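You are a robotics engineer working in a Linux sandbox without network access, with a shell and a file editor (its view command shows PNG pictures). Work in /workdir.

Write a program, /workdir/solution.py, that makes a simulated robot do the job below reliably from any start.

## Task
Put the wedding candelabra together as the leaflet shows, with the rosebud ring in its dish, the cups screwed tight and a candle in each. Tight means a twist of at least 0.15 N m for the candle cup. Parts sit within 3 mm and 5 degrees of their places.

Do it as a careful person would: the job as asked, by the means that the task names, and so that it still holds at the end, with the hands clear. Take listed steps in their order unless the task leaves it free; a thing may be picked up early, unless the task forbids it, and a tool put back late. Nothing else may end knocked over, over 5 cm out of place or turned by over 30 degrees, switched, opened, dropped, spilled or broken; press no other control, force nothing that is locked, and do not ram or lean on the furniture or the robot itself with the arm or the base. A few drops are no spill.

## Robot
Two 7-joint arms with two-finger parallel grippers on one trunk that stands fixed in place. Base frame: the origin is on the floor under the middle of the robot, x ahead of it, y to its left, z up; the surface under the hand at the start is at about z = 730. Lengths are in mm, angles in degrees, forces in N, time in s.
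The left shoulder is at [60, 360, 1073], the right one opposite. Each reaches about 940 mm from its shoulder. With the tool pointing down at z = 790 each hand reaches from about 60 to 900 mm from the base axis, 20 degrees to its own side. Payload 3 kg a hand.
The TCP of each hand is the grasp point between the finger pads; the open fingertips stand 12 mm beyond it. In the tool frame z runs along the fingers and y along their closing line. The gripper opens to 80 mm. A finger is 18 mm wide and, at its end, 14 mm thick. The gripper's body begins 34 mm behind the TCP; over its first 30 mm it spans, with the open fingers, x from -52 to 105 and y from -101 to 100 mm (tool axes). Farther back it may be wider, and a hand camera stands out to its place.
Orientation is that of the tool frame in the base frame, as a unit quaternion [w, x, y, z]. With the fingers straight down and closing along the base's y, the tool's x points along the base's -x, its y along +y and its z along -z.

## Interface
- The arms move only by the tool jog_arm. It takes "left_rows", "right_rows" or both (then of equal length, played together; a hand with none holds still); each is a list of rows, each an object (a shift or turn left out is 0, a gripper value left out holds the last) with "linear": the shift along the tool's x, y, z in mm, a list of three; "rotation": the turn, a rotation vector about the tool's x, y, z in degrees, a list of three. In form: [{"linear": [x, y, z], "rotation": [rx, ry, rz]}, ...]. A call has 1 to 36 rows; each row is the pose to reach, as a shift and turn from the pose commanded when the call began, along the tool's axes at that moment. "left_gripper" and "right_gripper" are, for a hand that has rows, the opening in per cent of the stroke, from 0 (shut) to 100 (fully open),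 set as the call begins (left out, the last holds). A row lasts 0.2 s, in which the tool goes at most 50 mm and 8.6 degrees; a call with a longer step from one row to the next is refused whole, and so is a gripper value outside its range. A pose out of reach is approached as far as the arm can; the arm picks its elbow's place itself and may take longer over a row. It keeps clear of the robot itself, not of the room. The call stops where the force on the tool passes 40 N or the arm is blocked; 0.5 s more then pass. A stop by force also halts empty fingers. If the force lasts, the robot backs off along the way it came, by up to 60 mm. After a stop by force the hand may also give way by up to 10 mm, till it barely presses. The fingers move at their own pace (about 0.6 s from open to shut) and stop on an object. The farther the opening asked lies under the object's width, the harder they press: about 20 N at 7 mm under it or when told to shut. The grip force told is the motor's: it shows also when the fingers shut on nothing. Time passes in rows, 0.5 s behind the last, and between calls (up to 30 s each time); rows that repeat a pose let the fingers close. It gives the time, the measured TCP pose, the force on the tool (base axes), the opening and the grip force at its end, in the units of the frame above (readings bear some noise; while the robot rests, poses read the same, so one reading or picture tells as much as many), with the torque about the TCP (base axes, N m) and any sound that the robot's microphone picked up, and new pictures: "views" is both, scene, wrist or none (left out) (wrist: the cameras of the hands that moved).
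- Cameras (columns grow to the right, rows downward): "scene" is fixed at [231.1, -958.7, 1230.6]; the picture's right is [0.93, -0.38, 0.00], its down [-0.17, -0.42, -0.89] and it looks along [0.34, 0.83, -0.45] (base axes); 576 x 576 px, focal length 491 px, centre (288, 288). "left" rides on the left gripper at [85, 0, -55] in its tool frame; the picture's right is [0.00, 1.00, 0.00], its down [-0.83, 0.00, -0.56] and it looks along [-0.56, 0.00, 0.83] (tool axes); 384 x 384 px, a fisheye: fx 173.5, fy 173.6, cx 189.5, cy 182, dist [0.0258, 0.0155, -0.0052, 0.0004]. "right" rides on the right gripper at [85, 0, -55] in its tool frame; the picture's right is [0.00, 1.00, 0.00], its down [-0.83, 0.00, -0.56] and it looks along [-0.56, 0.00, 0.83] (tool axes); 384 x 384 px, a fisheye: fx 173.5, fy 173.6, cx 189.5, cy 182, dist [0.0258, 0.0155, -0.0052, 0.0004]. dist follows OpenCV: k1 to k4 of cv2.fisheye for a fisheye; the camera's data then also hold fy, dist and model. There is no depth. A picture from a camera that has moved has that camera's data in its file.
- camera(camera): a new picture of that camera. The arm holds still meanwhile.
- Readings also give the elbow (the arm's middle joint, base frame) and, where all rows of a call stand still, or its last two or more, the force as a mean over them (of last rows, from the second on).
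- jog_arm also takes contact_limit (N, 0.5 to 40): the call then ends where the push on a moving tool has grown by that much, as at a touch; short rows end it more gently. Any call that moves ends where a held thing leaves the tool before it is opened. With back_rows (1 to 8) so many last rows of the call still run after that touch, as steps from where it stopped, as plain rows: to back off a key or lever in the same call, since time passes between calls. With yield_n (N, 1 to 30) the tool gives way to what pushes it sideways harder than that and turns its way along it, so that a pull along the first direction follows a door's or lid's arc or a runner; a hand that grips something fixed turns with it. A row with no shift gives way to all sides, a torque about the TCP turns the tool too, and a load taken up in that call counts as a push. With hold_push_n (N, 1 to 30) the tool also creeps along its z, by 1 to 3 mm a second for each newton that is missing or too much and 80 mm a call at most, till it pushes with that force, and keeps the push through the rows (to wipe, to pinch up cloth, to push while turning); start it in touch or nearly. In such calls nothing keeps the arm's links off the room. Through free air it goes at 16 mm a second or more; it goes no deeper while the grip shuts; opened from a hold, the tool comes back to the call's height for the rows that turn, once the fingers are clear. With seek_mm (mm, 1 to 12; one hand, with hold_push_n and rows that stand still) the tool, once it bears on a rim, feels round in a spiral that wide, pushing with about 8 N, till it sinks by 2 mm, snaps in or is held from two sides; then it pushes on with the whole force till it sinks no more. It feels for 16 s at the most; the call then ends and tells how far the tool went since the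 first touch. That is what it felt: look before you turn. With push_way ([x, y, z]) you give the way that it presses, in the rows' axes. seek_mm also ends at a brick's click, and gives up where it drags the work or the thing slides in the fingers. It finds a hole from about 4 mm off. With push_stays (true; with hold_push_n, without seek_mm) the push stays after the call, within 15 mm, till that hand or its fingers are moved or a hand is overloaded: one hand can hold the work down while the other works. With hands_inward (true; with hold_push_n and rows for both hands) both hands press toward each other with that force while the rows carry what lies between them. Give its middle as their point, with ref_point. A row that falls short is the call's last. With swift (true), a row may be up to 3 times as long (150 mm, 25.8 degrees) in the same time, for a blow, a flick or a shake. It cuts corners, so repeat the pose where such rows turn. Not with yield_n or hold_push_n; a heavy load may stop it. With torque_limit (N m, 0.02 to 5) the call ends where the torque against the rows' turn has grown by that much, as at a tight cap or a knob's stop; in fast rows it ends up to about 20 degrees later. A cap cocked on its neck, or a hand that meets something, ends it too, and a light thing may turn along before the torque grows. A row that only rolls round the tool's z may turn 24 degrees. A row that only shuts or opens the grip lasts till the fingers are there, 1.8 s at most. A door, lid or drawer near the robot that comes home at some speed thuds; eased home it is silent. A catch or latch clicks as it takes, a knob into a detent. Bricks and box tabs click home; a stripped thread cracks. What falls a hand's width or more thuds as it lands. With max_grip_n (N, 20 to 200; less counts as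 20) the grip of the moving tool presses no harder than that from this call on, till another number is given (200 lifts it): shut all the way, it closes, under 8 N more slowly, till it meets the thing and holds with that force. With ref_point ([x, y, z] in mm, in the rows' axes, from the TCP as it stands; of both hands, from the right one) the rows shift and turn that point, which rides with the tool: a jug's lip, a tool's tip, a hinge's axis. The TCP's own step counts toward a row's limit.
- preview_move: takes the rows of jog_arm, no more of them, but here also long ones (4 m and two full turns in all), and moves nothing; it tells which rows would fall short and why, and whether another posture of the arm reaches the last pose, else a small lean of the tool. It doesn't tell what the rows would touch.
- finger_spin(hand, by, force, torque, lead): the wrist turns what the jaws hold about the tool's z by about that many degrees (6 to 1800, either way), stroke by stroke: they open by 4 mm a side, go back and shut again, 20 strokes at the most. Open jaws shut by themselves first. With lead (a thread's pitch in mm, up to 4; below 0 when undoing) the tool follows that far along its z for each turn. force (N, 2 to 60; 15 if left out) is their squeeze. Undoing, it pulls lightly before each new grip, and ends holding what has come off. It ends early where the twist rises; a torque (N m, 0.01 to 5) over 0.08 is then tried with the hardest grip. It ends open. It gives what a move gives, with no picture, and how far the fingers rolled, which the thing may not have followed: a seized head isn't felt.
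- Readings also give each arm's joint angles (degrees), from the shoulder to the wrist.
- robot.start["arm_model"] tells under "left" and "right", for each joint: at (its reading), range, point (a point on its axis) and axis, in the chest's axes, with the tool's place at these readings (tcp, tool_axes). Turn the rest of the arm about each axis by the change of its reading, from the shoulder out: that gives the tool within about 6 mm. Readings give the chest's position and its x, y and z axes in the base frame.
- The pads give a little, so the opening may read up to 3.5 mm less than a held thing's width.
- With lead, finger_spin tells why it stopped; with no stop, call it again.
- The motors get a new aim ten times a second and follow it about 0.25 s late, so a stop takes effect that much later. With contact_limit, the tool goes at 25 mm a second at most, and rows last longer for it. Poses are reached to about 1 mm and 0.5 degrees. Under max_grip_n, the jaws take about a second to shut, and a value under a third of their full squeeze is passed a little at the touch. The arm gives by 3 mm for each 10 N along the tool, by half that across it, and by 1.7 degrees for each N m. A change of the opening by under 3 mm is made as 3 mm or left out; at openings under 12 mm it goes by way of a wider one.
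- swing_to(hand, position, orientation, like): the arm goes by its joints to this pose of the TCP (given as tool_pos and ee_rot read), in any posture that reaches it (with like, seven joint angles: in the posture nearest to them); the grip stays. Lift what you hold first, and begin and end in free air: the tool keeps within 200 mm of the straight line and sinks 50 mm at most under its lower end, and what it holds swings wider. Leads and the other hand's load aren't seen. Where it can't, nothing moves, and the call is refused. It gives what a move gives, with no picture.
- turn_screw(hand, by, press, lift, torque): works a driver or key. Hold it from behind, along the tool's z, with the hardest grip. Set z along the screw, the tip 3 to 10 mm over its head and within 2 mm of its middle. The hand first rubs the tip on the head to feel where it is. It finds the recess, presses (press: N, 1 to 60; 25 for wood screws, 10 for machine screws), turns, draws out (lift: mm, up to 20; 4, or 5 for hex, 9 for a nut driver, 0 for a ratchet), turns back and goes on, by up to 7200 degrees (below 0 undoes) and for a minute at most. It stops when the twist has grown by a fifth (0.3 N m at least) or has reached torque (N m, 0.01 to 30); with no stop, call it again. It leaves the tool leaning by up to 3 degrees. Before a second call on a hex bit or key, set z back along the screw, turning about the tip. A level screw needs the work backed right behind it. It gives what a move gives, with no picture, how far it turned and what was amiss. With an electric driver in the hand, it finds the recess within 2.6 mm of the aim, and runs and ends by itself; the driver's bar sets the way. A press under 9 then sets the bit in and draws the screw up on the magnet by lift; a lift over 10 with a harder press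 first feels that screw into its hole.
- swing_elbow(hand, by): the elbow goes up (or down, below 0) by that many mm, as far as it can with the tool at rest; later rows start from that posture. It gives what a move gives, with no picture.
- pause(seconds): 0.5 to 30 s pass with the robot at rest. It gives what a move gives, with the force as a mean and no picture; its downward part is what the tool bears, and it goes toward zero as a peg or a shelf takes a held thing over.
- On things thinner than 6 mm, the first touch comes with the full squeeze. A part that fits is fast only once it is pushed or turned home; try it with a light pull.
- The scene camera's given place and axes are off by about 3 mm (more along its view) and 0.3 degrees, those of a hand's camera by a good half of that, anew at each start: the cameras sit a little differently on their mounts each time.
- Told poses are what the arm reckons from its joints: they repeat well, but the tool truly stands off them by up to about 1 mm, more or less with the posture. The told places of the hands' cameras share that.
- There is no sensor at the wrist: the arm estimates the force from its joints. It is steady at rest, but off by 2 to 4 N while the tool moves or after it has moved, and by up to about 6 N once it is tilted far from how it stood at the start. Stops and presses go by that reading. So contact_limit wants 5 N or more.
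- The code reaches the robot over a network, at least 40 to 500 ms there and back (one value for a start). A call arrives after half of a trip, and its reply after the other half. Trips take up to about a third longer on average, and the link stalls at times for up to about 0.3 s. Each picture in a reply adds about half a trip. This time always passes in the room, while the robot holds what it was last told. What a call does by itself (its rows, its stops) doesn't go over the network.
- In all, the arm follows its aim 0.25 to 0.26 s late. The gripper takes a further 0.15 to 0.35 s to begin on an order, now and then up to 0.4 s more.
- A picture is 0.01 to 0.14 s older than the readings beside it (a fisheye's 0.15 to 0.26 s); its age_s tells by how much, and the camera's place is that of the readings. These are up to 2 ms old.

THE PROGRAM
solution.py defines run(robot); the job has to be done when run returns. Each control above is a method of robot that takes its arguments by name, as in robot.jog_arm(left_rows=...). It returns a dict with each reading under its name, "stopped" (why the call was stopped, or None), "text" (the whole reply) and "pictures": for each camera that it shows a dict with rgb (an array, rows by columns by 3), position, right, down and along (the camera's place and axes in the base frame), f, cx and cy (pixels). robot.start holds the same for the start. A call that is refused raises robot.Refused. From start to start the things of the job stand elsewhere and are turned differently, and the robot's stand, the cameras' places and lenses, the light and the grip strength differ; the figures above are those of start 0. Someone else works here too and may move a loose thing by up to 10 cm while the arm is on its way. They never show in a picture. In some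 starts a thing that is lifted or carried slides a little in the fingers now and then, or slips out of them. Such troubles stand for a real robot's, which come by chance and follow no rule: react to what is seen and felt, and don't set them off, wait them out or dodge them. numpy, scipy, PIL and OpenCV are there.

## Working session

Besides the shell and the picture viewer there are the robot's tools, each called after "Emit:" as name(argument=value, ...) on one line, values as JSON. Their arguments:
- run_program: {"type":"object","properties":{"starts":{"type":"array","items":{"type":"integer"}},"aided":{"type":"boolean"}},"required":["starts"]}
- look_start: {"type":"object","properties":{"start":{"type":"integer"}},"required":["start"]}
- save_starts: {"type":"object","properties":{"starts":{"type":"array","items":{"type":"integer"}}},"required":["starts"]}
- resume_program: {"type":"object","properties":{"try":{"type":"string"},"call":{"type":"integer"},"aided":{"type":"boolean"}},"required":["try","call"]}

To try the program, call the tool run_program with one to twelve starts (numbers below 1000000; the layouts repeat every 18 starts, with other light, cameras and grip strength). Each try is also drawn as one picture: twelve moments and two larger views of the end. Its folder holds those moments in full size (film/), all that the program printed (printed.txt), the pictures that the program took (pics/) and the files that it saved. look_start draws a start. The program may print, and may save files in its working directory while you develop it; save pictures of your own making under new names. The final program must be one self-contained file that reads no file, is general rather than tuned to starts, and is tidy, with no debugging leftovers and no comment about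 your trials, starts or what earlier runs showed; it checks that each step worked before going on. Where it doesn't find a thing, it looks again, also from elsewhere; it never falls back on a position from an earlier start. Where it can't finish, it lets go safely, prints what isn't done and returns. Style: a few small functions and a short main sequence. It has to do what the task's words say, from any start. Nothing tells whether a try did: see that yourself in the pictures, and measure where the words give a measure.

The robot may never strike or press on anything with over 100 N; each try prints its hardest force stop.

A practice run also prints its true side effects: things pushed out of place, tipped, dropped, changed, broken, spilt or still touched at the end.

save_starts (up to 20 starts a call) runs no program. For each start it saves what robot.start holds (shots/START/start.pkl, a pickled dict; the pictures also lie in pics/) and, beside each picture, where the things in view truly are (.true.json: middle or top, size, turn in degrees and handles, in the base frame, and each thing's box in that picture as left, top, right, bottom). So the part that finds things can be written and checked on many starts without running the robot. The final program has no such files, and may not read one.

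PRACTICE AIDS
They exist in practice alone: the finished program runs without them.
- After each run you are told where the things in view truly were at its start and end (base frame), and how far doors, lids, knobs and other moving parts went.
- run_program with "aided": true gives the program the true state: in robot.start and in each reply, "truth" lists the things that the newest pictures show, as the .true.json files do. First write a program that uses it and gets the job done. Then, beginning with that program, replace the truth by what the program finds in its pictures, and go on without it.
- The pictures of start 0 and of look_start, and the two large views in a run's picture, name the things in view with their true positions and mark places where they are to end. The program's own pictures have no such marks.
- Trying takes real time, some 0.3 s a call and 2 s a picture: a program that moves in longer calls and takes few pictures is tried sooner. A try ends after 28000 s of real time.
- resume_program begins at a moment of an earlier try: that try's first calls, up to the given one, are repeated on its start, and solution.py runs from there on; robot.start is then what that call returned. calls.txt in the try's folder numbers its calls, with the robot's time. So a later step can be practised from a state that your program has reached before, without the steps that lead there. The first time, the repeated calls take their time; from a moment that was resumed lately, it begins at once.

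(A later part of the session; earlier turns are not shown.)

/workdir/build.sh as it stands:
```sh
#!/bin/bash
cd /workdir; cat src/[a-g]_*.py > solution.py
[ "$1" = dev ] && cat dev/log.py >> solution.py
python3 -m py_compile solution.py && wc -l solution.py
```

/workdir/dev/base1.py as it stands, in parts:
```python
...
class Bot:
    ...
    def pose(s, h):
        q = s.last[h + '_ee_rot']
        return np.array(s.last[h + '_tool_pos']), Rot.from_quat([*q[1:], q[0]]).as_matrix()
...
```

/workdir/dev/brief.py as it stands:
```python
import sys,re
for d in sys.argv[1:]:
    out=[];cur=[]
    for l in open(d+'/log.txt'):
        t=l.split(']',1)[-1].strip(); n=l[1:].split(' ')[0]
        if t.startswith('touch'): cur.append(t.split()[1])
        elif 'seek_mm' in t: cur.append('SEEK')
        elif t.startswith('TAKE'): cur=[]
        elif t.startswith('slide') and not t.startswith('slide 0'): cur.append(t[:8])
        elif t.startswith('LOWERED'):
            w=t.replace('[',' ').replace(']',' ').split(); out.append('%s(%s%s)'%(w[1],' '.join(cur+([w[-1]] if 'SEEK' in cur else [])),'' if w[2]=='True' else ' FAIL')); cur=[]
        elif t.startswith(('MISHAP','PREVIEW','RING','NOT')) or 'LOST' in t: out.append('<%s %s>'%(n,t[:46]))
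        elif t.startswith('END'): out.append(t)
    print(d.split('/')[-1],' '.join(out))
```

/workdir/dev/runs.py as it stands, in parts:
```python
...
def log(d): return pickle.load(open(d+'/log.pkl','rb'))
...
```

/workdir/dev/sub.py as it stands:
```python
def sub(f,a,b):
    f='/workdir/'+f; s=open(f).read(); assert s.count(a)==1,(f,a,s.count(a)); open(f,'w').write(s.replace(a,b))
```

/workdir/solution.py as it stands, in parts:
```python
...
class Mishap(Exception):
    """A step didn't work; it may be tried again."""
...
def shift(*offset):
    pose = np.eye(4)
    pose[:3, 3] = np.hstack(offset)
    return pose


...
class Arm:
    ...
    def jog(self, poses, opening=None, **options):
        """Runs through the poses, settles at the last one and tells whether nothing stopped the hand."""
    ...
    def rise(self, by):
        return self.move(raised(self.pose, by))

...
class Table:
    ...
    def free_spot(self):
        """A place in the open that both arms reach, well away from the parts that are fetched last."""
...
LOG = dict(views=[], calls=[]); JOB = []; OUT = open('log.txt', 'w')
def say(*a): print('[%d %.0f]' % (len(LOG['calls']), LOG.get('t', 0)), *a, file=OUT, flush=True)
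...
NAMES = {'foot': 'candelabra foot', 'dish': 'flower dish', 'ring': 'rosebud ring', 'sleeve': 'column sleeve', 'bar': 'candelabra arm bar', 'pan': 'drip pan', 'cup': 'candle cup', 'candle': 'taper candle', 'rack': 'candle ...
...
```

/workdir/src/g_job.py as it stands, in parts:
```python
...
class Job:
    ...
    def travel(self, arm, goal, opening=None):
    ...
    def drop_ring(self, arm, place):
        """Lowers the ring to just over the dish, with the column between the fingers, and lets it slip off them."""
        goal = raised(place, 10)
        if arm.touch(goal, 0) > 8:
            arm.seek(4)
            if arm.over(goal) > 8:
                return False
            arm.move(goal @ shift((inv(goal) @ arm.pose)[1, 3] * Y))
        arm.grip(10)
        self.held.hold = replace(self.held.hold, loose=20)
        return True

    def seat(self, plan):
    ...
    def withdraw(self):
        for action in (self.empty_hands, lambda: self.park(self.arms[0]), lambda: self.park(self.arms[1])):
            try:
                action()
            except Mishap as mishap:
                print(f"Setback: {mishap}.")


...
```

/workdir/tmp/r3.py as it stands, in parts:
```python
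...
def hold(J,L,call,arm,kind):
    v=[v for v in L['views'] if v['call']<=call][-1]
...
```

Emit:
run_program(starts=[19,20,23,27,28,30,31,18], aided=true)

```text
start 19: the program ran to its end; ended at 1357 s after 631 calls; force stops 0; side effects: none; picture: runs/025_start19/film.png
truly, at the start (base frame, mm): candelabra foot middle [526.0, 37.0, 789.0], turned -144.0 degrees; flower dish middle [658.0, 231.0, 738.0], turned -4.0 degrees; rosebud ring middle [725.0, 86.0, 742.0], turned -158.0 degrees; column sleeve middle [783.0, 229.0, 757.0], turned 46.0 degrees; candelabra arm bar middle [570.0, -444.0, 745.0], turned -7.0 degrees; drip pan middle [578.0, -115.0, 736.0], turned 157.0 degrees; taper candle middle [762.0, -126.0, 793.0], turned -83.0 degrees; drip pan middle [410.0, -203.0, 736.0], turned 81.0 degrees; taper candle middle [771.0, -191.0, 793.0], turned -83.0 degrees; drip pan middle [410.0, -339.0, 736.0], turned -101.0 degrees; taper candle middle [779.0, -255.0, 793.0], turned -83.0 degrees; candle cup middle [600.0, -216.0, 744.0], turned -31.0 degrees; candle cup middle [887.0, -353.0, 744.0], turned 84.0 degrees; candle cup middle [625.0, -356.0, 744.0], turned -122.0 degrees; canopy pole middle [655.0, 390.0, 813.0], turned -90.0 degrees; canopy pole middle [715.0, 390.0, 813.0], turned -90.0 degrees
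truly, at the end (base frame, mm): candelabra foot middle [407.0, 1.0, 789.0], turned 178.0 degrees; flower dish middle [407.0, 1.0, 770.0], turned 56.0 degrees; rosebud ring middle [407.0, 1.0, 777.0], turned -102.0 degrees; column sleeve middle [407.0, 1.0, 792.0], turned 46.0 degrees; candelabra arm bar middle [407.0, 1.0, 834.0], turned 87.0 degrees; drip pan middle [407.0, 1.0, 847.0], turned 169.0 degrees; taper candle middle [410.0, 79.0, 913.0], turned -18.0 degrees; drip pan middle [404.0, -76.0, 847.0], turned 129.0 degrees; taper candle middle [404.0, -77.0, 913.0], turned -48.0 degrees; drip pan middle [411.0, 79.0, 847.0], turned 10.0 degrees; taper candle middle [407.0, 2.0, 913.0], turned -63.0 degrees; candle cup middle [404.0, -77.0, 861.0], turned -121.0 degrees; candle cup middle [411.0, 79.0, 861.0], turned -2.0 degrees; candle cup middle [407.0, 1.0, 861.0], turned -44.0 degrees; tealight holder middle [420.0, -700.0, 741.0], turned -90.0 degrees; pink potted plant middle [560.0, 452.0, 766.0], turned -90.0 degrees
Setback: the left hand got no proper hold of the ring.
The candelabra is put together.

start 20: the program ran to its end; ended at 1087 s after 521 calls; force stops 0; side effects: none; picture: runs/025_start20/film.png
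truly, at the start (base frame, mm): candelabra foot middle [473.0, 75.0, 789.0], turned 180.0 degrees; flower dish middle [643.0, 143.0, 738.0], turned 71.0 degrees; rosebud ring middle [402.0, -60.0, 742.0], turned -166.0 degrees; column sleeve middle [758.0, -14.0, 757.0], turned -21.0 degrees; candelabra arm bar middle [535.0, -460.0, 745.0], turned 126.0 degrees; drip pan middle [561.0, -216.0, 736.0], turned -74.0 degrees; taper candle middle [693.0, -156.0, 793.0], turned -100.0 degrees; drip pan middle [695.0, -531.0, 736.0], turned -96.0 degrees; taper candle middle [682.0, -220.0, 793.0], turned -100.0 degrees; drip pan middle [837.0, -419.0, 736.0], turned 43.0 degrees; taper candle middle [671.0, -284.0, 793.0], turned -100.0 degrees; candle cup middle [610.0, -25.0, 744.0], turned 91.0 degrees; candle cup middle [467.0, -182.0, 744.0], turned -57.0 degrees; candle cup middle [671.0, -419.0, 744.0], turned -56.0 degrees; canopy pole middle [655.0, 290.0, 813.0], turned -90.0 degrees; candle rack middle [682.0, -220.0, 747.0], turned -100.0 degrees
truly, at the end (base frame, mm): candelabra foot middle [408.0, 89.0, 789.0], turned 177.0 degrees; flower dish middle [408.0, 89.0, 770.0], turned 149.0 degrees; rosebud ring middle [407.0, 90.0, 777.0], turned -111.0 degrees; column sleeve middle [408.0, 90.0, 792.0], turned 83.0 degrees; candelabra arm bar middle [408.0, 89.0, 834.0], turned -93.0 degrees; drip pan middle [404.0, 12.0, 847.0], turned -21.0 degrees; taper candle middle [411.0, 167.0, 913.0], turned -63.0 degrees; drip pan middle [408.0, 89.0, 847.0], turned -53.0 degrees; taper candle middle [408.0, 90.0, 913.0], turned -77.0 degrees; drip pan middle [412.0, 167.0, 847.0], turned 84.0 degrees; taper candle middle [404.0, 11.0, 913.0], turned -70.0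 degrees; candle cup middle [412.0, 167.0, 861.0], turned 22.0 degrees; candle cup middle [408.0, 89.0, 861.0], turned -24.0 degrees; candle cup middle [404.0, 11.0, 861.0], turned -50.0 degrees; tealight holder middle [420.0, -800.0, 741.0], turned -90.0 degrees; cart chassis middle [615.0, 626.0, 777.0], turned -90.0 degrees
The candelabra is put together.

start 23: the program ran to its end; ended at 1175 s after 534 calls; force stops 0; side effects: none; picture: runs/025_start23/film.png
truly, at the start (base frame, mm): candelabra foot middle [592.0, 33.0, 789.0], turned -94.0 degrees; flower dish middle [609.0, 223.0, 738.0], turned -114.0 degrees; rosebud ring middle [744.0, 306.0, 742.0], turned 90.0 degrees; column sleeve middle [477.0, 284.0, 757.0], turned -5.0 degrees; candelabra arm bar middle [514.0, -293.0, 745.0], turned 178.0 degrees; drip pan middle [601.0, -145.0, 736.0], turned 62.0 degrees; taper candle middle [826.0, -89.0, 793.0], turned -93.0 degrees; drip pan middle [753.0, 115.0, 736.0], turned 48.0 degrees; taper candle middle [822.0, -154.0, 793.0], turned -93.0 degrees; drip pan middle [719.0, -154.0, 736.0], turned -173.0 degrees; taper candle middle [819.0, -219.0, 793.0], turned -93.0 degrees; candle cup middle [708.0, 18.0, 744.0], turned -87.0 degrees; candle cup middle [714.0, -86.0, 744.0], turned 161.0 degrees; candle cup middle [484.0, -22.0, 744.0], turned 21.0 degrees; candle rack middle [822.0, -154.0, 747.0], turned -93.0 degrees; yellow potted plant middle [610.0, 424.0, 766.0], turned -90.0 degrees
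truly, at the end (base frame, mm): candelabra foot middle [439.0, 149.0, 789.0], turned -72.0 degrees; flower dish middle [440.0, 149.0, 770.0], turned 55.0 degrees; rosebud ring middle [438.0, 150.0, 777.0], turned 170.0 degrees; column sleeve middle [439.0, 149.0, 792.0], turned -1.0 degrees; candelabra arm bar middle [439.0, 150.0, 834.0], turned -162.0 degrees; drip pan middle [439.0, 149.0, 847.0], turned 37.0 degrees; taper candle middle [513.0, 173.0, 913.0], turned 47.0 degrees; drip pan middle [365.0, 126.0, 847.0], turned -15.0 degrees; taper candle middle [365.0, 126.0, 913.0], turned -88.0 degrees; drip pan middle [513.0, 173.0, 847.0], turned 155.0 degrees; taper candle middle [439.0, 149.0, 913.0], turned -42.0 degrees; candle cup middle [365.0, 126.0, 861.0], turned 179.0 degrees; candle cup middle [514.0, 173.0, 861.0], turned -75.0 degrees; candle cup middle [439.0, 149.0, 861.0], turned 32.0 degrees; tealight holder middle [470.0, -650.0, 741.0], turned -90.0 degrees; purple potted plant middle [610.0, 580.0, 766.0], turned -90.0 degrees
Setback: the pan isn't where it was.
The candelabra is put together.

start 27: the program ran to its end; ended at 1226 s after 583 calls; force stops 0; side effects: none; picture: runs/025_start27/film.png
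truly, at the start (base frame, mm): candelabra foot middle [613.0, 84.0, 789.0], turned 15.0 degrees; flower dish middle [616.0, 260.0, 738.0], turned -61.0 degrees; rosebud ring middle [757.0, 248.0, 742.0], turned -102.0 degrees; column sleeve middle [449.0, 163.0, 757.0], turned -47.0 degrees; candelabra arm bar middle [642.0, -398.0, 745.0], turned -92.0 degrees; drip pan middle [642.0, -249.0, 736.0], turned -38.0 degrees; taper candle middle [745.0, -65.0, 793.0], turned -90.0 degrees; drip pan middle [444.0, 51.0, 736.0], turned -36.0 degrees; taper candle middle [745.0, -130.0, 793.0], turned -90.0 degrees; drip pan middle [505.0, -44.0, 736.0], turned 79.0 degrees; taper candle middle [745.0, -195.0, 793.0], turned -90.0 degrees; candle cup middle [740.0, -267.0, 744.0], turned 20.0 degrees; candle cup middle [828.0, -179.0, 744.0], turned -52.0 degrees; candle cup middle [592.0, -76.0, 744.0], turned -31.0 degrees; yellow potted plant middle [560.0, 474.0, 766.0], turned -90.0 degrees; canopy pole middle [655.0, 490.0, 813.0], turned -90.0 degrees
truly, at the end (base frame, mm): candelabra foot middle [629.0, 106.0, 789.0], turned 28.0 degrees; flower dish middle [629.0, 105.0, 770.0], turned 147.0 degrees; rosebud ring middle [628.0, 106.0, 777.0], turned -72.0 degrees; column sleeve middle [629.0, 106.0, 792.0], turned -58.0 degrees; candelabra arm bar middle [629.0, 106.0, 834.0], turned -152.0 degrees; drip pan middle [560.0, 69.0, 847.0], turned -30.0 degrees; taper candle middle [698.0, 143.0, 913.0], turned 73.0 degrees; drip pan middle [699.0, 143.0, 847.0], turned -47.0 degrees; taper candle middle [561.0, 68.0, 913.0], turned -77.0 degrees; drip pan middle [629.0, 106.0, 847.0], turned 0.0 degrees; taper candle middle [629.0, 105.0, 913.0], turned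 -77.0 degrees; candle cup middle [561.0, 69.0, 861.0], turned 111.0 degrees; candle cup middle [698.0, 143.0, 861.0], turned 72.0 degrees; candle cup middle [629.0, 106.0, 861.0], turned 91.0 degrees; tealight holder middle [420.0, -600.0, 741.0], turned -90.0 degrees; pink potted plant middle [560.0, 552.0, 766.0], turned -90.0 degrees
The candelabra is put together.

start 28: the program ran to its end; ended at 1074 s after 551 calls; force stops 0; side effects: none; picture: runs/025_start28/film.png
truly, at the start (base frame, mm): candelabra foot middle [730.0, -21.0, 789.0], turned -178.0 degrees; flower dish middle [726.0, 142.0, 738.0], turned -53.0 degrees; rosebud ring middle [830.0, 318.0, 742.0], turned 175.0 degrees; column sleeve middle [670.0, 307.0, 757.0], turned -18.0 degrees; candelabra arm bar middle [756.0, -425.0, 745.0], turned -177.0 degrees; drip pan middle [518.0, 37.0, 736.0], turned -7.0 degrees; taper candle middle [780.0, -161.0, 793.0], turned -70.0 degrees; drip pan middle [662.0, -200.0, 736.0], turned 35.0 degrees; taper candle middle [802.0, -222.0, 793.0], turned -70.0 degrees; drip pan middle [489.0, -92.0, 736.0], turned -12.0 degrees; taper candle middle [824.0, -284.0, 793.0], turned -70.0 degrees; candle cup middle [590.0, 103.0, 744.0], turned -107.0 degrees; candle cup middle [664.0, -303.0, 744.0], turned 25.0 degrees; candle cup middle [853.0, -16.0, 744.0], turned -14.0 degrees; canopy pole middle [755.0, 440.0, 813.0], turned -90.0 degrees; yellow potted plant middle [660.0, 424.0, 766.0], turned -90.0 degrees
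truly, at the end (base frame, mm): candelabra foot middle [482.0, -283.0, 789.0], turned 150.0 degrees; flower dish middle [481.0, -283.0, 770.0], turned 129.0 degrees; rosebud ring middle [481.0, -282.0, 777.0], turned 115.0 degrees; column sleeve middle [481.0, -283.0, 792.0], turned -93.0 degrees; candelabra arm bar middle [482.0, -283.0, 834.0], turned -120.0 degrees; drip pan middle [520.0, -216.0, 847.0], turned -22.0 degrees; taper candle middle [482.0, -283.0, 913.0], turned -74.0 degrees; drip pan middle [443.0, -350.0, 847.0], turned 61.0 degrees; taper candle middle [443.0, -351.0, 913.0], turned -74.0 degrees; drip pan middle [481.0, -283.0, 847.0], turned -30.0 degrees; taper candle middle [520.0, -216.0, 913.0], turned -30.0 degrees; candle cup middle [482.0, -283.0, 861.0], turned -62.0 degrees; candle cup middle [443.0, -351.0, 861.0], turned -72.0 degrees; candle cup middle [521.0, -216.0, 861.0], turned -25.0 degrees; tealight holder middle [520.0, -650.0, 741.0], turned -90.0 degrees; purple potted plant middle [660.0, 580.0, 766.0], turned -90.0 degrees
The candelabra is put together.

start 30: the program ran to its end; ended at 1282 s after 634 calls; force stops 1, the hardest at 40 N; side effects: none; picture: runs/025_start30/film.png
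truly, at the start (base frame, mm): candelabra foot middle [661.0, -25.0, 789.0], turned 88.0 degrees; flower dish middle [490.0, 218.0, 738.0], turned -89.0 degrees; rosebud ring middle [630.0, 273.0, 742.0], turned -30.0 degrees; column sleeve middle [565.0, 92.0, 757.0], turned -54.0 degrees; candelabra arm bar middle [723.0, -392.0, 745.0], turned 5.0 degrees; drip pan middle [641.0, 138.0, 736.0], turned -21.0 degrees; taper candle middle [802.0, -130.0, 793.0], turned -91.0 degrees; drip pan middle [530.0, -19.0, 736.0], turned -180.0 degrees; taper candle middle [802.0, -195.0, 793.0], turned -91.0 degrees; drip pan middle [476.0, -277.0, 736.0], turned 46.0 degrees; taper candle middle [801.0, -260.0, 793.0], turned -91.0 degrees; candle cup middle [567.0, -173.0, 744.0], turned -107.0 degrees; candle cup middle [692.0, -123.0, 744.0], turned 177.0 degrees; candle cup middle [722.0, -242.0, 744.0], turned 7.0 degrees; candle rack middle [802.0, -195.0, 747.0], turned -91.0 degrees; yellow potted plant middle [610.0, 424.0, 766.0], turned -90.0 degrees
truly, at the end (base frame, mm): candelabra foot middle [404.0, 93.0, 789.0], turned 104.0 degrees; flower dish middle [404.0, 94.0, 770.0], turned 177.0 degrees; rosebud ring middle [404.0, 93.0, 777.0], turned -59.0 degrees; column sleeve middle [404.0, 93.0, 792.0], turned -27.0 degrees; candelabra arm bar middle [404.0, 93.0, 834.0], turned 105.0 degrees; drip pan middle [424.0, 18.0, 847.0], turned -25.0 degrees; taper candle middle [384.0, 169.0, 913.0], turned -30.0 degrees; drip pan middle [404.0, 93.0, 847.0], turned 180.0 degrees; taper candle middle [424.0, 18.0, 913.0], turned -38.0 degrees; drip pan middle [383.0, 168.0, 847.0], turned 75.0 degrees; taper candle middle [404.0, 93.0, 913.0], turned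 -45.0 degrees; candle cup middle [404.0, 93.0, 861.0], turned -10.0 degrees; candle cup middle [384.0, 169.0, 861.0], turned -13.0 degrees; candle cup middle [424.0, 18.0, 861.0], turned -55.0 degrees; tealight holder middle [470.0, -650.0, 741.0], turned -90.0 degrees; purple potted plant middle [610.0, 580.0, 766.0], turned -90.0 degrees
Setback: the pan didn't come up: stopped in row 6 (right hand): the held thing left the tool; the commanded pose is now the measured one.
The candelabra is put together.

start 31: the program ran to its end; ended at 1022 s after 527 calls; force stops 0; side effects: none; picture: runs/025_start31/film.png
truly, at the start (base frame, mm): candelabra foot middle [560.0, -3.0, 789.0], turned 54.0 degrees; flower dish middle [640.0, 173.0, 738.0], turned 102.0 degrees; rosebud ring middle [786.0, 230.0, 742.0], turned -151.0 degrees; column sleeve middle [600.0, 294.0, 757.0], turned 41.0 degrees; candelabra arm bar middle [714.0, -384.0, 745.0], turned -178.0 degrees; drip pan middle [767.0, 114.0, 736.0], turned 137.0 degrees; taper candle middle [815.0, -122.0, 793.0], turned -87.0 degrees; drip pan middle [409.0, -147.0, 736.0], turned -63.0 degrees; taper candle middle [818.0, -187.0, 793.0], turned -87.0 degrees; drip pan middle [700.0, -121.0, 736.0], turned -130.0 degrees; taper candle middle [821.0, -252.0, 793.0], turned -87.0 degrees; candle cup middle [725.0, 15.0, 744.0], turned -97.0 degrees; candle cup middle [402.0, -16.0, 744.0], turned -125.0 degrees; candle cup middle [597.0, -300.0, 744.0], turned -167.0 degrees; yellow potted plant middle [610.0, 424.0, 766.0], turned -90.0 degrees; canopy pole middle [705.0, 440.0, 813.0], turned -90.0 degrees
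truly, at the end (base frame, mm): candelabra foot middle [452.0, 166.0, 789.0], turned 105.0 degrees; flower dish middle [452.0, 166.0, 770.0], turned -160.0 degrees; rosebud ring middle [451.0, 166.0, 777.0], turned -56.0 degrees; column sleeve middle [452.0, 166.0, 792.0], turned 38.0 degrees; candelabra arm bar middle [452.0, 166.0, 834.0], turned -75.0 degrees; drip pan middle [432.0, 241.0, 847.0], turned -166.0 degrees; taper candle middle [432.0, 241.0, 913.0], turned -75.0 degrees; drip pan middle [473.0, 91.0, 847.0], turned -16.0 degrees; taper candle middle [473.0, 90.0, 913.0], turned -59.0 degrees; drip pan middle [452.0, 166.0, 847.0], turned -41.0 degrees; taper candle middle [451.0, 166.0, 913.0], turned -45.0 degrees; candle cup middle [452.0, 166.0, 861.0], turned -14.0 degrees; candle cup middle [432.0, 241.0, 861.0], turned 10.0 degrees; candle cup middle [472.0, 91.0, 861.0], turned -73.0 degrees; tealight holder middle [470.0, -650.0, 741.0], turned -90.0 degrees; purple potted plant middle [610.0, 580.0, 766.0], turned -90.0 degrees
The candelabra is put together.

start 18: the program ran to its end; ended at 1225 s after 605 calls; force stops 0; side effects: none; picture: runs/025_start18/film.png
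truly, at the start (base frame, mm): candelabra foot middle [436.0, -96.0, 789.0], turned -65.0 degrees; flower dish middle [634.0, 91.0, 738.0], turned -15.0 degrees; rosebud ring middle [740.0, -102.0, 742.0], turned 15.0 degrees; column sleeve middle [793.0, 179.0, 757.0], turned 163.0 degrees; candelabra arm bar middle [632.0, -409.0, 745.0], turned -4.0 degrees; drip pan middle [598.0, -222.0, 736.0], turned 60.0 degrees; taper candle middle [704.0, -204.0, 793.0], turned -94.0 degrees; drip pan middle [930.0, -388.0, 736.0], turned 155.0 degrees; taper candle middle [699.0, -269.0, 793.0], turned -94.0 degrees; drip pan middle [561.0, -512.0, 736.0], turned 44.0 degrees; taper candle middle [695.0, -334.0, 793.0], turned -94.0 degrees; candle cup middle [436.0, -304.0, 744.0], turned 159.0 degrees; candle cup middle [657.0, -488.0, 744.0], turned 37.0 degrees; candle cup middle [577.0, -32.0, 744.0], turned -108.0 degrees; yellow potted plant middle [560.0, 324.0, 766.0], turned -90.0 degrees; canopy pole middle [655.0, 340.0, 813.0], turned -90.0 degrees
truly, at the end (base frame, mm): candelabra foot middle [410.0, -106.0, 789.0], turned -89.0 degrees; flower dish middle [410.0, -105.0, 770.0], turned 145.0 degrees; rosebud ring middle [409.0, -106.0, 777.0], turned -90.0 degrees; column sleeve middle [410.0, -106.0, 792.0], turned 136.0 degrees; candelabra arm bar middle [410.0, -106.0, 834.0], turned 91.0 degrees; drip pan middle [410.0, -106.0, 847.0], turned 160.0 degrees; taper candle middle [409.0, -28.0, 913.0], turned -45.0 degrees; drip pan middle [409.0, -28.0, 847.0], turned -27.0 degrees; taper candle middle [411.0, -184.0, 913.0], turned -60.0 degrees; drip pan middle [411.0, -184.0, 847.0], turned 91.0 degrees; taper candle middle [411.0, -107.0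, 913.0], turned -53.0 degrees; candle cup middle [409.0, -28.0, 861.0], turned 94.0 degrees; candle cup middle [410.0, -106.0, 861.0], turned -23.0 degrees; candle cup middle [411.0, -184.0, 861.0], turned -62.0 degrees; tealight holder middle [420.0, -750.0, 741.0], turned -90.0 degrees; purple potted plant middle [560.0, 480.0, 766.0], turned -90.0 degrees
The candelabra is put together.
```

```bash
cd /workdir; grep -B7 -A7 "passed its limit" runs/025_start30/log.txt | cut -c1-260; echo; grep -B7 -A9 "MISHAP" runs/025_start19/log.txt | cut -c1-240; echo; grep -B4 -A4 "MISHAP" runs/025_start23/log.txt | cut -c1-240; python3 dev/brief.py runs/025_*; grep -h "DRAG\|END" runs/025_*/log.txt
```

```text
[101 178] TAKE ring right [629.8 272.9 741.4] cost 31 pick [210.2  42. ] place [404.1  93.7 797.5 180.   42. ]
[111 195]   seen [-0.8 -0.   0. ] ERR ring [-1.  -0.1 -0.5] tilt 0 yaw -30.0
[112 198]     jog_arm right ['contact_limit'] [628.9, 272.3, 761.9] F [-0.6, 0.7, 0.5] w 0.0 []
[114 206]   took 15.1 [  33.   72.   24.   60.  -81.   25. -107.]
[118 212]   base  [-0.3 -0.2  0. ] yaw 45.0 ERR foot [-1.3  0.5  0.5] tilt 0 yaw 105.0 ERR dish [-1.3  0.5  0. ] tilt 0 yaw 179.0
[123 221]     jog_arm right ['contact_limit'] [403.5, 93.8, 832.6] F [-1.1, -0.6, -1.7] w 14.8 ['stopped in row 16 (right hand): the force on the tool changed by as much as was asked; the commanded pose now ']
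[123 221]   touch 24.8
[124 229]     jog_arm right ['seek_mm'] [401.2, 94.4, 797.5] F [-2.1, -1.8, 0.3] w 14.8 ['the right tool went since the first touch: [-2.3, 0.7, -0.2]', 'stopped in row 4 (right hand): the force on the tool passed its limit at 40 N (the readings are from after
[126 232]   LOWERED ring True [0.6 0.5 9.7]
[128 236]   SEATED ring True
[131 238]   base  [1.1 0.9 0. ] yaw 45.0 ERR foot [-1.1  0.3  0.5] tilt 0 yaw 105.0 ERR ring [-0.1  1.3 -0.5] tilt 0 yaw -58.0
[134 241]   base  [-0.1  0.2  0. ] yaw 45.0 ERR foot [-1.2  0.6  0.5] tilt 0 yaw 105.0 ERR ring [-0.2  1.6 -0.5] tilt 0 yaw -58.0
[134 241]   RING [-1.  -1.8] [-1. -1.]
[141 258]   base  [ 0.7 -1.1  0. ] yaw 45.0 ERR foot [-0.5 -0.6  0.5] tilt 0 yaw 105.0 ERR ring [ 0.5  0.4 -0.5] tilt 0 yaw -58.0
[144 263]     jog_arm right ['contact_limit'] [376.1, 42.8, 793.0] F [0.1, 1.6, -2.9] w 0.0 []

[91 152]   touch -0.3
[91 152]   LOWERED dish True [ 0.1  0.5 -0.3]
[93 157]   SEATED dish True
[96 160]   base  [-0.4 -0.3  0. ] yaw 0.0 ERR foot [0.1 0.2 0.5] tilt 0 yaw 180.0 ERR dish [ 0.1 -0.8  0. ] tilt 0 yaw 57.0
[96 160] TAKE ring left [724.1  85.  741.5] cost 34 pick [-134.4   42. ] place [409.1   1.2 797.5 -75.   42. ]
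[103 170]   seen [0.1 0.7 0.1] ERR ring [-0.8 -0.3 -0.4] tilt 0 yaw -158.0
[104 173]     jog_arm left ['contact_limit'] [724.2, 85.6, 762.5] F [-1.6, -2.2, -1.3] w 0.0 []
[107 179] MISHAP the left hand got no proper hold of the ring
[162 256] survey [array([-2. , -0.8,  0.5]), array([ 0.5,  2.5, -2.6])] lacks [] []
[162 256] TAKE ring left [693.8  32.8 741.5] cost 34 pick [-133.5   42. ] place [409.1   1.2 797.5 -75.   42. ]
[171 274]   seen [ 0.4  0.8 -0. ] ERR ring [-0.8  0.6 -0.5] tilt 0 yaw -160.0
[172 278]     jog_arm left ['contact_limit'] [694.0, 33.3, 762.9] F [-2.0, -2.0, -0.9] w 0.0 []
[174 286]   took 15.2 [ 14.  54.  27.  86. -77.  64. -54.]
[177 290]   base  [0.4 0.1 0. ] yaw 0.0 ERR foot [0.6 0.3 0.5] tilt 0 yaw 180.0 ERR dish [ 0.6 -0.7  0. ] tilt 0 yaw 57.0
[182 301]     jog_arm left ['contact_limit'] [409.2, 0.6, 808.0] F [-0.2, -1.4, -2.8] w 15.4 []
[182 301]   touch -0.3
[183 303]   LOWERED ring True [-0.3 -0.3  9.8]

[249 434]   LOWERED pan True [-0.1 -0.5 -2. ]
[251 438]   SEATED pan True
[254 440]   base  [ 0.6 -0.8  0. ] yaw 14.3 ERR foot [-0.6 -1.2  0.5] tilt 0 yaw -75.0 ERR pan [-1.2 -0.6  0. ] tilt 0 yaw -19.0
[254 440] TAKE pan right [ 716.6 -154.6  736.1] cost 8 pick [118.9  -0. ] place [515.9 170.1 855.1  29.3  -0. ]
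[264 457] MISHAP the pan isn't where it was
[264 457] TAKE pan right [ 659.5 -148.8  736.1] cost 0 pick [64.4 -0. ] place [515.9 170.1 855.1  29.3   0. ]
[272 469]   seen [-1.   2.   0.2] ERR pan [-1.5  0.2  0.3] tilt 0 yaw -175.0
[273 472]     jog_arm right ['contact_limit'] [658.3, -146.5, 743.7] F [-0.9, 1.4, -0.8] w 64.0 []
[275 476]   took 49.2 [ 38.  42. -19. 106.  22.  35. -58.]
025_start18 dish(74.2 SEEK -0.5) ring(45.1 SEEK 7.9) <134 RING [ 1.5 -0.8] [ 0. -2.]> <147 RING [-0.5 -1.2] [-2. -1.]> sleeve(-0.1) bar(16.9 SEEK 0.5) pan(8.7 7.6 SEEK 0.8) pan(5.9 -1.9) pan(5.6 -2.8) cup(2.5 0.4) cup(2.5 0.1) cup(2.4 0.6) candle(-0.3) candle(-0.5) candle(-0.7) END cpu 39
025_start19 dish(-0.3) <107 MISHAP the left hand got no proper hold of the> ring(-0.3) <191 RING [ 0.2 -1.8] [0. 0.]> <206 RING [ 0.5 -1.5] [0. 0.]> sleeve(-0.1) bar(18.5 SEEK 0.5) pan(8.6 0.6) pan(5.3 -2.5) pan(5.4 -1.9) cup(1.7 1.3 SEEK -0.2) cup(1.9 -0.3) cup(1.6 -0.9) candle(-0.1) candle(-0.2) candle(-0.8) END cpu 43
025_start20 dish(52.9 SEEK -0.5) ring(-0.8) <123 RING [ 0.5 -1. ] [0. 0.]> sleeve(31.6 SEEK -0.2) bar(17.3 SEEK -0.2) pan(8.4 0.3) pan(6.2 -1.6) pan(6.2 -2.0) cup(2.2 0.1) cup(3.7 1.4) cup(2.3 0.0) candle(-0.2) candle(-0.0) candle(-0.7) END cpu 27
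025_start23 dish(-1.0) ring(-0.3) <126 RING [0.8 0. ] [0. 1.]> sleeve(-0.1) bar(-0.6) pan(8.5 0.4) pan(5.8 -2.0) <264 MISHAP the pan isn't where it was> pan(5.8 -2.1) cup(3.1 0.6) cup(2.0 -0.4) cup(1.4 -0.2) candle(-0.5) candle(-1.3) candle(-0.5) END cpu 32
025_start27 dish(0.2) ring(31.2 SEEK 4.8) <130 RING [1.5 2. ] [1. 2.]> <144 RING [0.8 1. ] [0. 0.]> sleeve(0.0) bar(17.9 SEEK 0.6) pan(8.1 0.2) pan(5.7 -2.3) pan(5.6 -2.0) cup(3.5 1.1) cup(2.8 0.6) cup(3.6 0.7) candle(-0.2) candle(-0.6) candle(-0.2) END cpu 40
025_start28 dish(52.6 SEEK -0.5) ring(14.9 SEEK 6.3) <133 RING [ 1.5 -0.8] [2. 0.]> <149 RING [0.8 2.2] [-1.  2.]> <162 RING [-0.5  1.8] [-1.  2.]> sleeve(-0.1) bar(0.4) pan(7.7 -0.2) pan(6.1 -1.6) pan(5.6 -2.1) cup(2.8 0.6) cup(3.9 1.6) cup(3.6 0.8) candle(-0.3) candle(0.1) candle(0.3) END cpu 30
025_start30 dish(52.6 SEEK -0.7) ring(24.8 SEEK 9.7) <134 RING [-1.  -1.8] [-1. -1.]> <151 RING [-1.  -1.8] [-1. -1.]> <164 RING [-1.  -0.5] [0. 0.]> sleeve(-0.1) bar(22.8 SEEK 4.6) <245 MISHAP the pan didn't come up: stopped in row > pan(12.5 4.3) pan(5.5 -2.1) pan(6.5 -0.9) cup(2.9 0.6) cup(1.8 -0.5) cup(2.9 0.6) candle(-0.2) candle(0.4) candle(-0.4) END cpu 39
025_start31 dish(74.2 SEEK -0.7) ring(0.3) <123 RING [ 1.  -0.5] [0. 0.]> sleeve(-0.4) bar(-0.2) pan(8.6 0.6) pan(5.5 -2.2) pan(5.4 -2.1) cup(2.6 -0.1) cup(2.5 0.4) cup(1.9 -0.3) candle(-0.1) candle(-0.6) candle(-0.6) END cpu 26
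[281 492] DRAG pan [ 929.3 -387.8  736.1] [ 929.3 -434.8  750.     0.     0.   -32.     0. ] [ 832.7 -460.7  750.    -0.    -0.   -32.    -0. ]
[605 1225] END cpu 39
[631 1357] END cpu 43
[521 1087] END cpu 27
[534 1175] END cpu 32
[583 1226] END cpu 40
[551 1074] END cpu 30
[634 1282] END cpu 39
[527 1022] END cpu 26
```

```bash
cd /workdir; python3 - <<'E'
import sys; sys.path.insert(0,'/workdir/dev')
from runs import *
L=log('runs/025_start19')
for i in range(98,108):
    n,k,r=L['calls'][i]; print(i,n,r.get('left_tool_pos'),r.get('left_grip_width'),[(u['centre'],u['tilt']) for u in r.get('truth') or [] if u['name']=='rosebud ring'])
L=log('runs/025_start30')
for i in range(121,128):
    n,k,r=L['calls'][i]; print(i,n,r.get('right_tool_pos'),r.get('right_grip_width'),[(u['name'][:8],u['centre'],u['tilt']) for u in r.get('truth') or [] if u['name'] in('rosebud ring','candelabra foot')])
print(L['calls'][123][2]['text'][-500:])
for i in range(222,246):
    n,k,r=L['calls'][i]; print(i,n,r.get('right_tool_pos'),r.get('right_grip_width'),[(u['name'][-4:],u['centre'],u['tilt'],u['yaw']) for u in r.get('truth') or [] if u['name'] in('candelabra arm bar','candelabra foot')], (r.get('stopped') or '')[:90])
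E
```

```text
98 camera None None [([725.0, 86.0, 742.0], 0)]
99 preview_move None None [([725.0, 86.0, 742.0], 0)]
100 jog_arm [723.9, 85.6, 810.7] 0.0 [([725.0, 86.0, 742.0], 0)]
101 camera None None [([725.0, 86.0, 742.0], 0)]
102 jog_arm [724.0, 85.9, 807.7] 0.0 [([725.0, 86.0, 742.0], 0)]
103 jog_arm [724.2, 85.6, 762.5] 0.0 [([695.0, 33.0, 742.0], 0)]
104 jog_arm [724.3, 85.6, 762.6] 40.0 [([695.0, 33.0, 742.0], 0)]
105 jog_arm [724.3, 85.6, 762.6] 0.0 [([695.0, 33.0, 742.0], 0)]
106 jog_arm [725.0, 85.6, 812.9] 0.0 [([695.0, 33.0, 742.0], 0)]
107 preview_move None None [([695.0, 33.0, 742.0], 0)]
121 jog_arm [403.2, 93.3, 902.0] 14.8 [('candelab', [405.0, 93.0, 789.0], 0), ('rosebud ', [404.0, 93.0, 882.0], 1)]
122 jog_arm [403.5, 93.8, 832.6] 14.8 [('candelab', [405.0, 93.0, 789.0], 0), ('rosebud ', [405.0, 94.0, 813.0], 1)]
123 jog_arm [401.2, 94.4, 797.5] 14.8 [('candelab', [406.0, 93.0, 789.0], 0), ('rosebud ', [403.0, 94.0, 778.0], 0)]
124 jog_arm [403.9, 94.5, 807.5] 14.8 [('candelab', [406.0, 93.0, 789.0], 0), ('rosebud ', [405.0, 94.0, 788.0], 0)]
125 jog_arm [403.8, 94.0, 807.5] 12.7 [('candelab', [406.0, 94.0, 789.0], 0), ('rosebud ', [405.0, 93.0, 777.0], 0)]
126 jog_arm [402.8, 94.6, 807.5] 19.8 [('candelab', [406.0, 94.0, 789.0], 0), ('rosebud ', [405.0, 93.0, 777.0], 0)]
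127 jog_arm [402.4, 94.7, 916.6] 19.8 [('candelab', [406.0, 94.0, 789.0], 0), ('rosebud ', [405.0, 93.0, 777.0], 0)]
 32.4, 23.5, 124.2, -95.5, 45.4, -41.5]
right_elbow: [230.9, -197.0, 1299.0]
right joints allow a turn about the tool's z of: [160.0, -160.0]
the right tool went since the first touch: [-2.3, 0.7, -0.2]
chest position: [0.2, -0.1, 1073.1]
chest axes: [[1.0, 0.0, 0.0], [0.0, 1.0, 0.0], [0.0, 0.0, 1.0]]
stops so far: 1, the hardest at 40 N
stopped in row 4 (right hand): the force on the tool passed its limit at 40 N (the readings are from after the stop); the commanded pose is now the measured one
222 jog_arm [344.5, 156.4, 943.1] 25.0 [('foot', [406.0, 93.0, 789.0], 0, 105.0), (' bar', [344.0, 156.0, 936.0], 0, 104.0)] 
223 camera None None [('foot', [406.0, 93.0, 789.0], 0, 105.0), (' bar', [344.0, 156.0, 936.0], 0, 104.0)] 
224 preview_move None None [('foot', [406.0, 93.0, 789.0], 0, 105.0), (' bar', [344.0, 156.0, 935.0], 0, 104.0)] 
225 jog_arm [404.8, 93.3, 911.1] 25.0 [('foot', [406.0, 93.0, 789.0], 0, 105.0), (' bar', [404.0, 93.0, 904.0], 0, 104.0)] 
226 jog_arm [403.4, 93.3, 887.3] 25.0 [('foot', [406.0, 93.0, 789.0], 0, 105.0), (' bar', [403.0, 93.0, 880.0], 0, 104.0)] 
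227 jog_arm [404.8, 93.6, 886.3] 25.0 [('foot', [406.0, 93.0, 789.0], 0, 105.0), (' bar', [404.0, 93.0, 879.0], 0, 104.0)] 
228 jog_arm [405.6, 93.4, 859.5] 25.0 [('foot', [406.0, 93.0, 789.0], 0, 105.0), (' bar', [405.0, 93.0, 852.0], 0, 104.0)] stopped in row 8 (right hand): the force on the tool changed by as much as was asked; the 
229 jog_arm [406.9, 93.1, 841.3] 25.0 [('foot', [406.0, 93.0, 789.0], 0, 105.0), (' bar', [406.0, 93.0, 834.0], 1, 104.0)] stopped in row 4 (right hand): it sank and bears again, or is held from two sides; the com
230 jog_arm [406.9, 93.2, 841.4] 43.9 [('foot', [406.0, 93.0, 789.0], 0, 105.0), (' bar', [406.0, 93.0, 834.0], 0, 104.0)] 
231 jog_arm [406.5, 93.3, 895.9] 43.9 [('foot', [406.0, 93.0, 789.0], 0, 105.0), (' bar', [406.0, 93.0, 834.0], 0, 104.0)] 
232 preview_move None None [('foot', [406.0, 93.0, 789.0], 0, 105.0), (' bar', [406.0, 93.0, 834.0], 0, 104.0)] 
233 jog_arm [460.5, 60.0, 945.5] 43.9 [('foot', [406.0, 93.0, 789.0], 0, 105.0), (' bar', [406.0, 93.0, 834.0], 0, 104.0)] 
234 camera None None [('foot', [406.0, 93.0, 789.0], 0, 105.0), (' bar', [406.0, 93.0, 834.0], 0, 104.0)] 
235 preview_move None None [('foot', [406.0, 93.0, 789.0], 0, 105.0), (' bar', [406.0, 93.0, 834.0], 0, 104.0)] 
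236 jog_arm [529.2, -19.7, 883.9] 64.0 [('foot', [406.0, 93.0, 789.0], 0, 105.0), (' bar', [406.0, 93.0, 834.0], 0, 104.0)] 
237 camera None None [('foot', [406.0, 93.0, 789.0], 0, 105.0), (' bar', [406.0, 93.0, 834.0], 0, 104.0)] 
238 preview_move None None [('foot', [406.0, 93.0, 789.0], 0, 105.0), (' bar', [406.0, 93.0, 834.0], 0, 104.0)] 
239 jog_arm [530.9, -20.9, 791.8] 64.0 [('foot', [406.0, 93.0, 789.0], 0, 105.0), (' bar', [406.0, 93.0, 834.0], 0, 104.0)] 
240 camera None None [('foot', [406.0, 93.0, 789.0], 0, 105.0), (' bar', [406.0, 93.0, 834.0], 0, 104.0)] 
241 jog_arm [528.1, -17.2, 789.5] 64.0 [('foot', [406.0, 93.0, 789.0], 0, 105.0), (' bar', [406.0, 93.0, 834.0], 0, 104.0)] 
242 jog_arm [529.3, -17.3, 745.0] 64.0 [('foot', [406.0, 93.0, 789.0], 0, 105.0), (' bar', [406.0, 93.0, 834.0], 0, 104.0)] 
243 jog_arm [529.4, -17.3, 745.0] 47.8 [('foot', [406.0, 93.0, 789.0], 0, 105.0), (' bar', [406.0, 93.0, 834.0], 0, 104.0)] 
244 jog_arm [529.0, -18.0, 780.0] 34.3 [('foot', [406.0, 93.0, 789.0], 0, 105.0), (' bar', [406.0, 93.0, 834.0], 0, 104.0)] stopped in row 6 (right hand): the held thing left the tool; the commanded pose is now the
245 jog_arm [529.0, -17.9, 779.8] 0.0 [('foot', [406.0, 93.0, 789.0], 0, 105.0), (' bar', [406.0, 93.0, 834.0], 0, 104.0)] 
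```

```bash
cd /workdir; PYTHONPATH=dev python3 - <<'E'
from sub import sub
sub('src/g_job.py','''                return True
            except Mishap as mishap:''','''                return True
            except (Mishap, self.robot.Refused) as mishap:''')
sub('src/g_job.py','''                action()
            except Mishap as mishap:''','''                action()
            except (Mishap, self.robot.Refused) as mishap:''')
E
cat > dev/drop.py <<'E'

# ---------------- stress test: lets parts fall on the way
DROPS = {'dish': 1, 'ring': 1, 'sleeve': 1, 'bar': 1, 'pan': 2, 'cup': 1, 'candle': 2}
_seat = Job.seat
def seat(job, plan):
    k = plan.thing.kind
    if DROPS.get(k, 0) > 0:
        DROPS[k] -= 1
        arm = plan.arm; spot = job.table.free_spot()[:2, 3]
        goal = shift(spot - arm.pose[:2, 3], 40 + 30 * DROPS[k]) @ arm.pose
        job.travel(arm, goal)
        arm.jog([shift(8 * i, 5 * i, 0) @ arm.pose for i in range(1, 7)], plan.hold.loose)
        job.held = None; arm.rise(40)
        say('DROPPED', k, [(u['centre'], u['tilt']) for u in LOG['truth'] if u['name'] == NAMES[k]])
        raise Mishap('test drop ' + k)
    return _seat(job, plan)
Job.seat = seat
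E
./build.sh dev; cat dev/drop.py >> solution.py
```

```text
1361 solution.py
```

Emit:
run_program(starts=[21,22,24], aided=true)

```text
start 21: the program ran to its end; ended at 2157 s after 1273 calls; force stops 0; side effects: none; picture: runs/026_start21/film.png
truly, at the start (base frame, mm): candelabra foot middle [706.0, 124.0, 789.0], turned 145.0 degrees; flower dish middle [520.0, 353.0, 738.0], turned -174.0 degrees; rosebud ring middle [732.0, 318.0, 742.0], turned 118.0 degrees; column sleeve middle [473.0, 211.0, 757.0], turned 149.0 degrees; candelabra arm bar middle [598.0, -370.0, 745.0], turned -58.0 degrees; drip pan middle [640.0, -57.0, 736.0], turned -121.0 degrees; taper candle middle [764.0, -99.0, 793.0], turned -94.0 degrees; drip pan middle [385.0, -72.0, 736.0], turned 9.0 degrees; taper candle middle [760.0, -164.0, 793.0], turned -94.0 degrees; drip pan middle [852.0, -232.0, 736.0], turned 136.0 degrees; taper candle middle [756.0, -228.0, 793.0], turned -94.0 degrees; candle cup middle [528.0, 11.0, 744.0], turned 178.0 degrees; candle cup middle [487.0, 122.0, 744.0], turned 75.0 degrees; candle cup middle [632.0, -197.0, 744.0], turned 77.0 degrees; yellow potted plant middle [560.0, 474.0, 766.0], turned -90.0 degrees; canopy pole middle [655.0, 490.0, 813.0], turned -90.0 degrees
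truly, at the end (base frame, mm): candelabra foot middle [466.0, -245.0, 789.0], turned 94.0 degrees; flower dish middle [466.0, -246.0, 770.0], turned -98.0 degrees; rosebud ring middle [468.0, -248.0, 777.0], turned 72.0 degrees; column sleeve middle [466.0, -246.0, 792.0], turned 48.0 degrees; candelabra arm bar middle [466.0, -246.0, 834.0], turned -87.0 degrees; drip pan middle [471.0, -323.0, 847.0], turned -78.0 degrees; taper candle middle [461.0, -168.0, 913.0], turned -101.0 degrees; drip pan middle [466.0, -246.0, 847.0], turned -12.0 degrees; taper candle middle [470.0, -324.0, 913.0], turned -117.0 degrees; drip pan middle [462.0, -168.0, 847.0], turned 25.0 degrees; taper candle middle [466.0, -245.0, 913.0], turned -90.0 degrees; candle cup middle [470.0, -323.0, 861.0], turned 82.0 degrees; candle cup middle [466.0, -245.0, 861.0], turned -22.0 degrees; candle cup middle [462.0, -168.0, 861.0], turned 79.0 degrees; tealight holder middle [420.0, -600.0, 741.0], turned -90.0 degrees; walnut block middle [535.0, -642.0, 745.0], turned -90.0 degrees
Setback: the foot didn't come up: stopped in row 6 (left hand): the held thing left the tool; the commanded pose is now the measured one.
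Setback: test drop dish.
Setback: test drop ring.
Setback: test drop sleeve.
Setback: the right hand has no clear way.
Setback: test drop pan.
Setback: test drop pan.
Setback: test drop cup.
Setback: test drop candle.
Setback: test drop candle.
The candelabra is put together.

start 22: the program ran to its end; ended at 2378 s after 1181 calls; force stops 0; side effects: none; picture: runs/026_start22/film.png
truly, at the start (base frame, mm): candelabra foot middle [564.0, 10.0, 789.0], turned -87.0 degrees; flower dish middle [571.0, 163.0, 738.0], turned -109.0 degrees; rosebud ring middle [717.0, 143.0, 742.0], turned 34.0 degrees; column sleeve middle [594.0, 289.0, 757.0], turned 173.0 degrees; candelabra arm bar middle [633.0, -441.0, 745.0], turned 116.0 degrees; drip pan middle [877.0, -289.0, 736.0], turned -5.0 degrees; taper candle middle [667.0, -125.0, 793.0], turned -74.0 degrees; drip pan middle [439.0, -250.0, 736.0], turned 163.0 degrees; taper candle middle [685.0, -187.0, 793.0], turned -74.0 degrees; drip pan middle [576.0, -263.0, 736.0], turned 172.0 degrees; taper candle middle [703.0, -250.0, 793.0], turned -74.0 degrees; candle cup middle [744.0, 33.0, 744.0], turned -23.0 degrees; candle cup middle [452.0, 86.0, 744.0], turned 130.0 degrees; candle cup middle [480.0, -114.0, 744.0], turned -169.0 degrees; canopy pole middle [655.0, 390.0, 813.0], turned -90.0 degrees; canopy pole middle [715.0, 390.0, 813.0], turned -90.0 degrees
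truly, at the end (base frame, mm): candelabra foot middle [482.0, 285.0, 789.0], turned -92.0 degrees; flower dish middle [482.0, 284.0, 770.0], turned -132.0 degrees; rosebud ring middle [482.0, 285.0, 777.0], turned 137.0 degrees; column sleeve middle [482.0, 285.0, 792.0], turned -139.0 degrees; candelabra arm bar middle [482.0, 285.0, 834.0], turned 88.0 degrees; drip pan middle [485.0, 362.0, 847.0], turned -22.0 degrees; taper candle middle [486.0, 363.0, 913.0], turned -38.0 degrees; drip pan middle [480.0, 207.0, 847.0], turned 164.0 degrees; taper candle middle [480.0, 206.0, 913.0], turned -94.0 degrees; drip pan middle [482.0, 284.0, 847.0], turned 177.0 degrees; taper candle middle [482.0, 285.0, 913.0], turned -32.0 degrees; candle cup middle [485.0, 363.0, 861.0], turned 52.0 degrees; candle cup middle [482.0, 285.0, 861.0], turned -32.0 degrees; candle cup middle [480.0, 207.0, 861.0], turned 153.0 degrees; tealight holder middle [420.0, -700.0, 741.0], turned -90.0 degrees; purple potted plant middle [560.0, 530.0, 766.0], turned -90.0 degrees
Setback: test drop dish.
Setback: test drop ring.
Setback: test drop sleeve.
Setback: test drop bar.
Setback: test drop pan.
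Setback: test drop pan.
Setback: test drop cup.
Setback: test drop candle.
Setback: test drop candle.
The candelabra is put together.

start 24: the program ran to its end; ended at 1752 s after 999 calls; force stops 0; side effects: none; picture: runs/026_start24/film.png
truly, at the start (base frame, mm): candelabra foot middle [697.0, -76.0, 789.0], turned -177.0 degrees; flower dish middle [633.0, 140.0, 738.0], turned 53.0 degrees; rosebud ring middle [559.0, -13.0, 742.0], turned -103.0 degrees; column sleeve middle [791.0, 82.0, 757.0], turned -160.0 degrees; candelabra arm bar middle [628.0, -487.0, 745.0], turned -87.0 degrees; drip pan middle [560.0, -187.0, 736.0], turned -51.0 degrees; taper candle middle [809.0, -206.0, 793.0], turned -92.0 degrees; drip pan middle [422.0, -386.0, 736.0], turned 148.0 degrees; taper candle middle [807.0, -271.0, 793.0], turned -92.0 degrees; drip pan middle [777.0, -465.0, 736.0], turned 53.0 degrees; taper candle middle [805.0, -336.0, 793.0], turned -92.0 degrees; candle cup middle [616.0, -288.0, 744.0], turned -66.0 degrees; candle cup middle [676.0, -279.0, 744.0], turned -53.0 degrees; candle cup middle [717.0, -222.0, 744.0], turned -171.0 degrees; yellow potted plant middle [610.0, 324.0, 766.0], turned -90.0 degrees; candle rack middle [807.0, -271.0, 747.0], turned -92.0 degrees
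truly, at the end (base frame, mm): candelabra foot middle [408.0, -46.0, 789.0], turned -106.0 degrees; flower dish middle [408.0, -45.0, 770.0], turned -131.0 degrees; rosebud ring middle [406.0, -43.0, 777.0], turned -77.0 degrees; column sleeve middle [408.0, -45.0, 792.0], turned -168.0 degrees; candelabra arm bar middle [408.0, -46.0, 834.0], turned -106.0 degrees; drip pan middle [408.0, -47.0, 847.0], turned -84.0 degrees; taper candle middle [809.0, -206.0, 793.0], turned -92.0 degrees; drip pan middle [461.0, 130.0, 736.0], turned -107.0 degrees; taper candle middle [807.0, -271.0, 793.0], turned -92.0 degrees; drip pan middle [387.0, -121.0, 847.0], turned 70.0 degrees; taper candle middle [805.0, -336.0, 793.0], turned -92.0 degrees; candle cup middle [387.0, -121.0, 861.0], turned -49.0 degrees; candle cup middle [408.0, -46.0, 861.0], turned 161.0 degrees; candle cup middle [432.0, 63.0, 748.0], turned 36.0 degrees; tealight holder middle [470.0, -750.0, 741.0], turned -90.0 degrees; purple potted plant middle [610.0, 480.0, 766.0], turned -90.0 degrees
Setback: the foot isn't where it was.
Setback: test drop dish.
Setback: test drop ring.
Setback: test drop sleeve.
Setback: test drop bar.
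Setback: test drop pan.
Setback: test drop pan.
Setback: test drop cup.
Setback: the cup isn't on its seat.
Setback: no hand can bring the cup to its place.
Setback: no hand can bring the cup to its place.
Setback: no hand can bring the cup to its place.
Setback: no hand can bring the cup to its place.
Setback: no hand can bring the cup to its place.
Setback: no hand can bring the cup to its place.
Not done: set on the cup, screw the cup tight, set on the candle, set on the candle, set on the candle.
```

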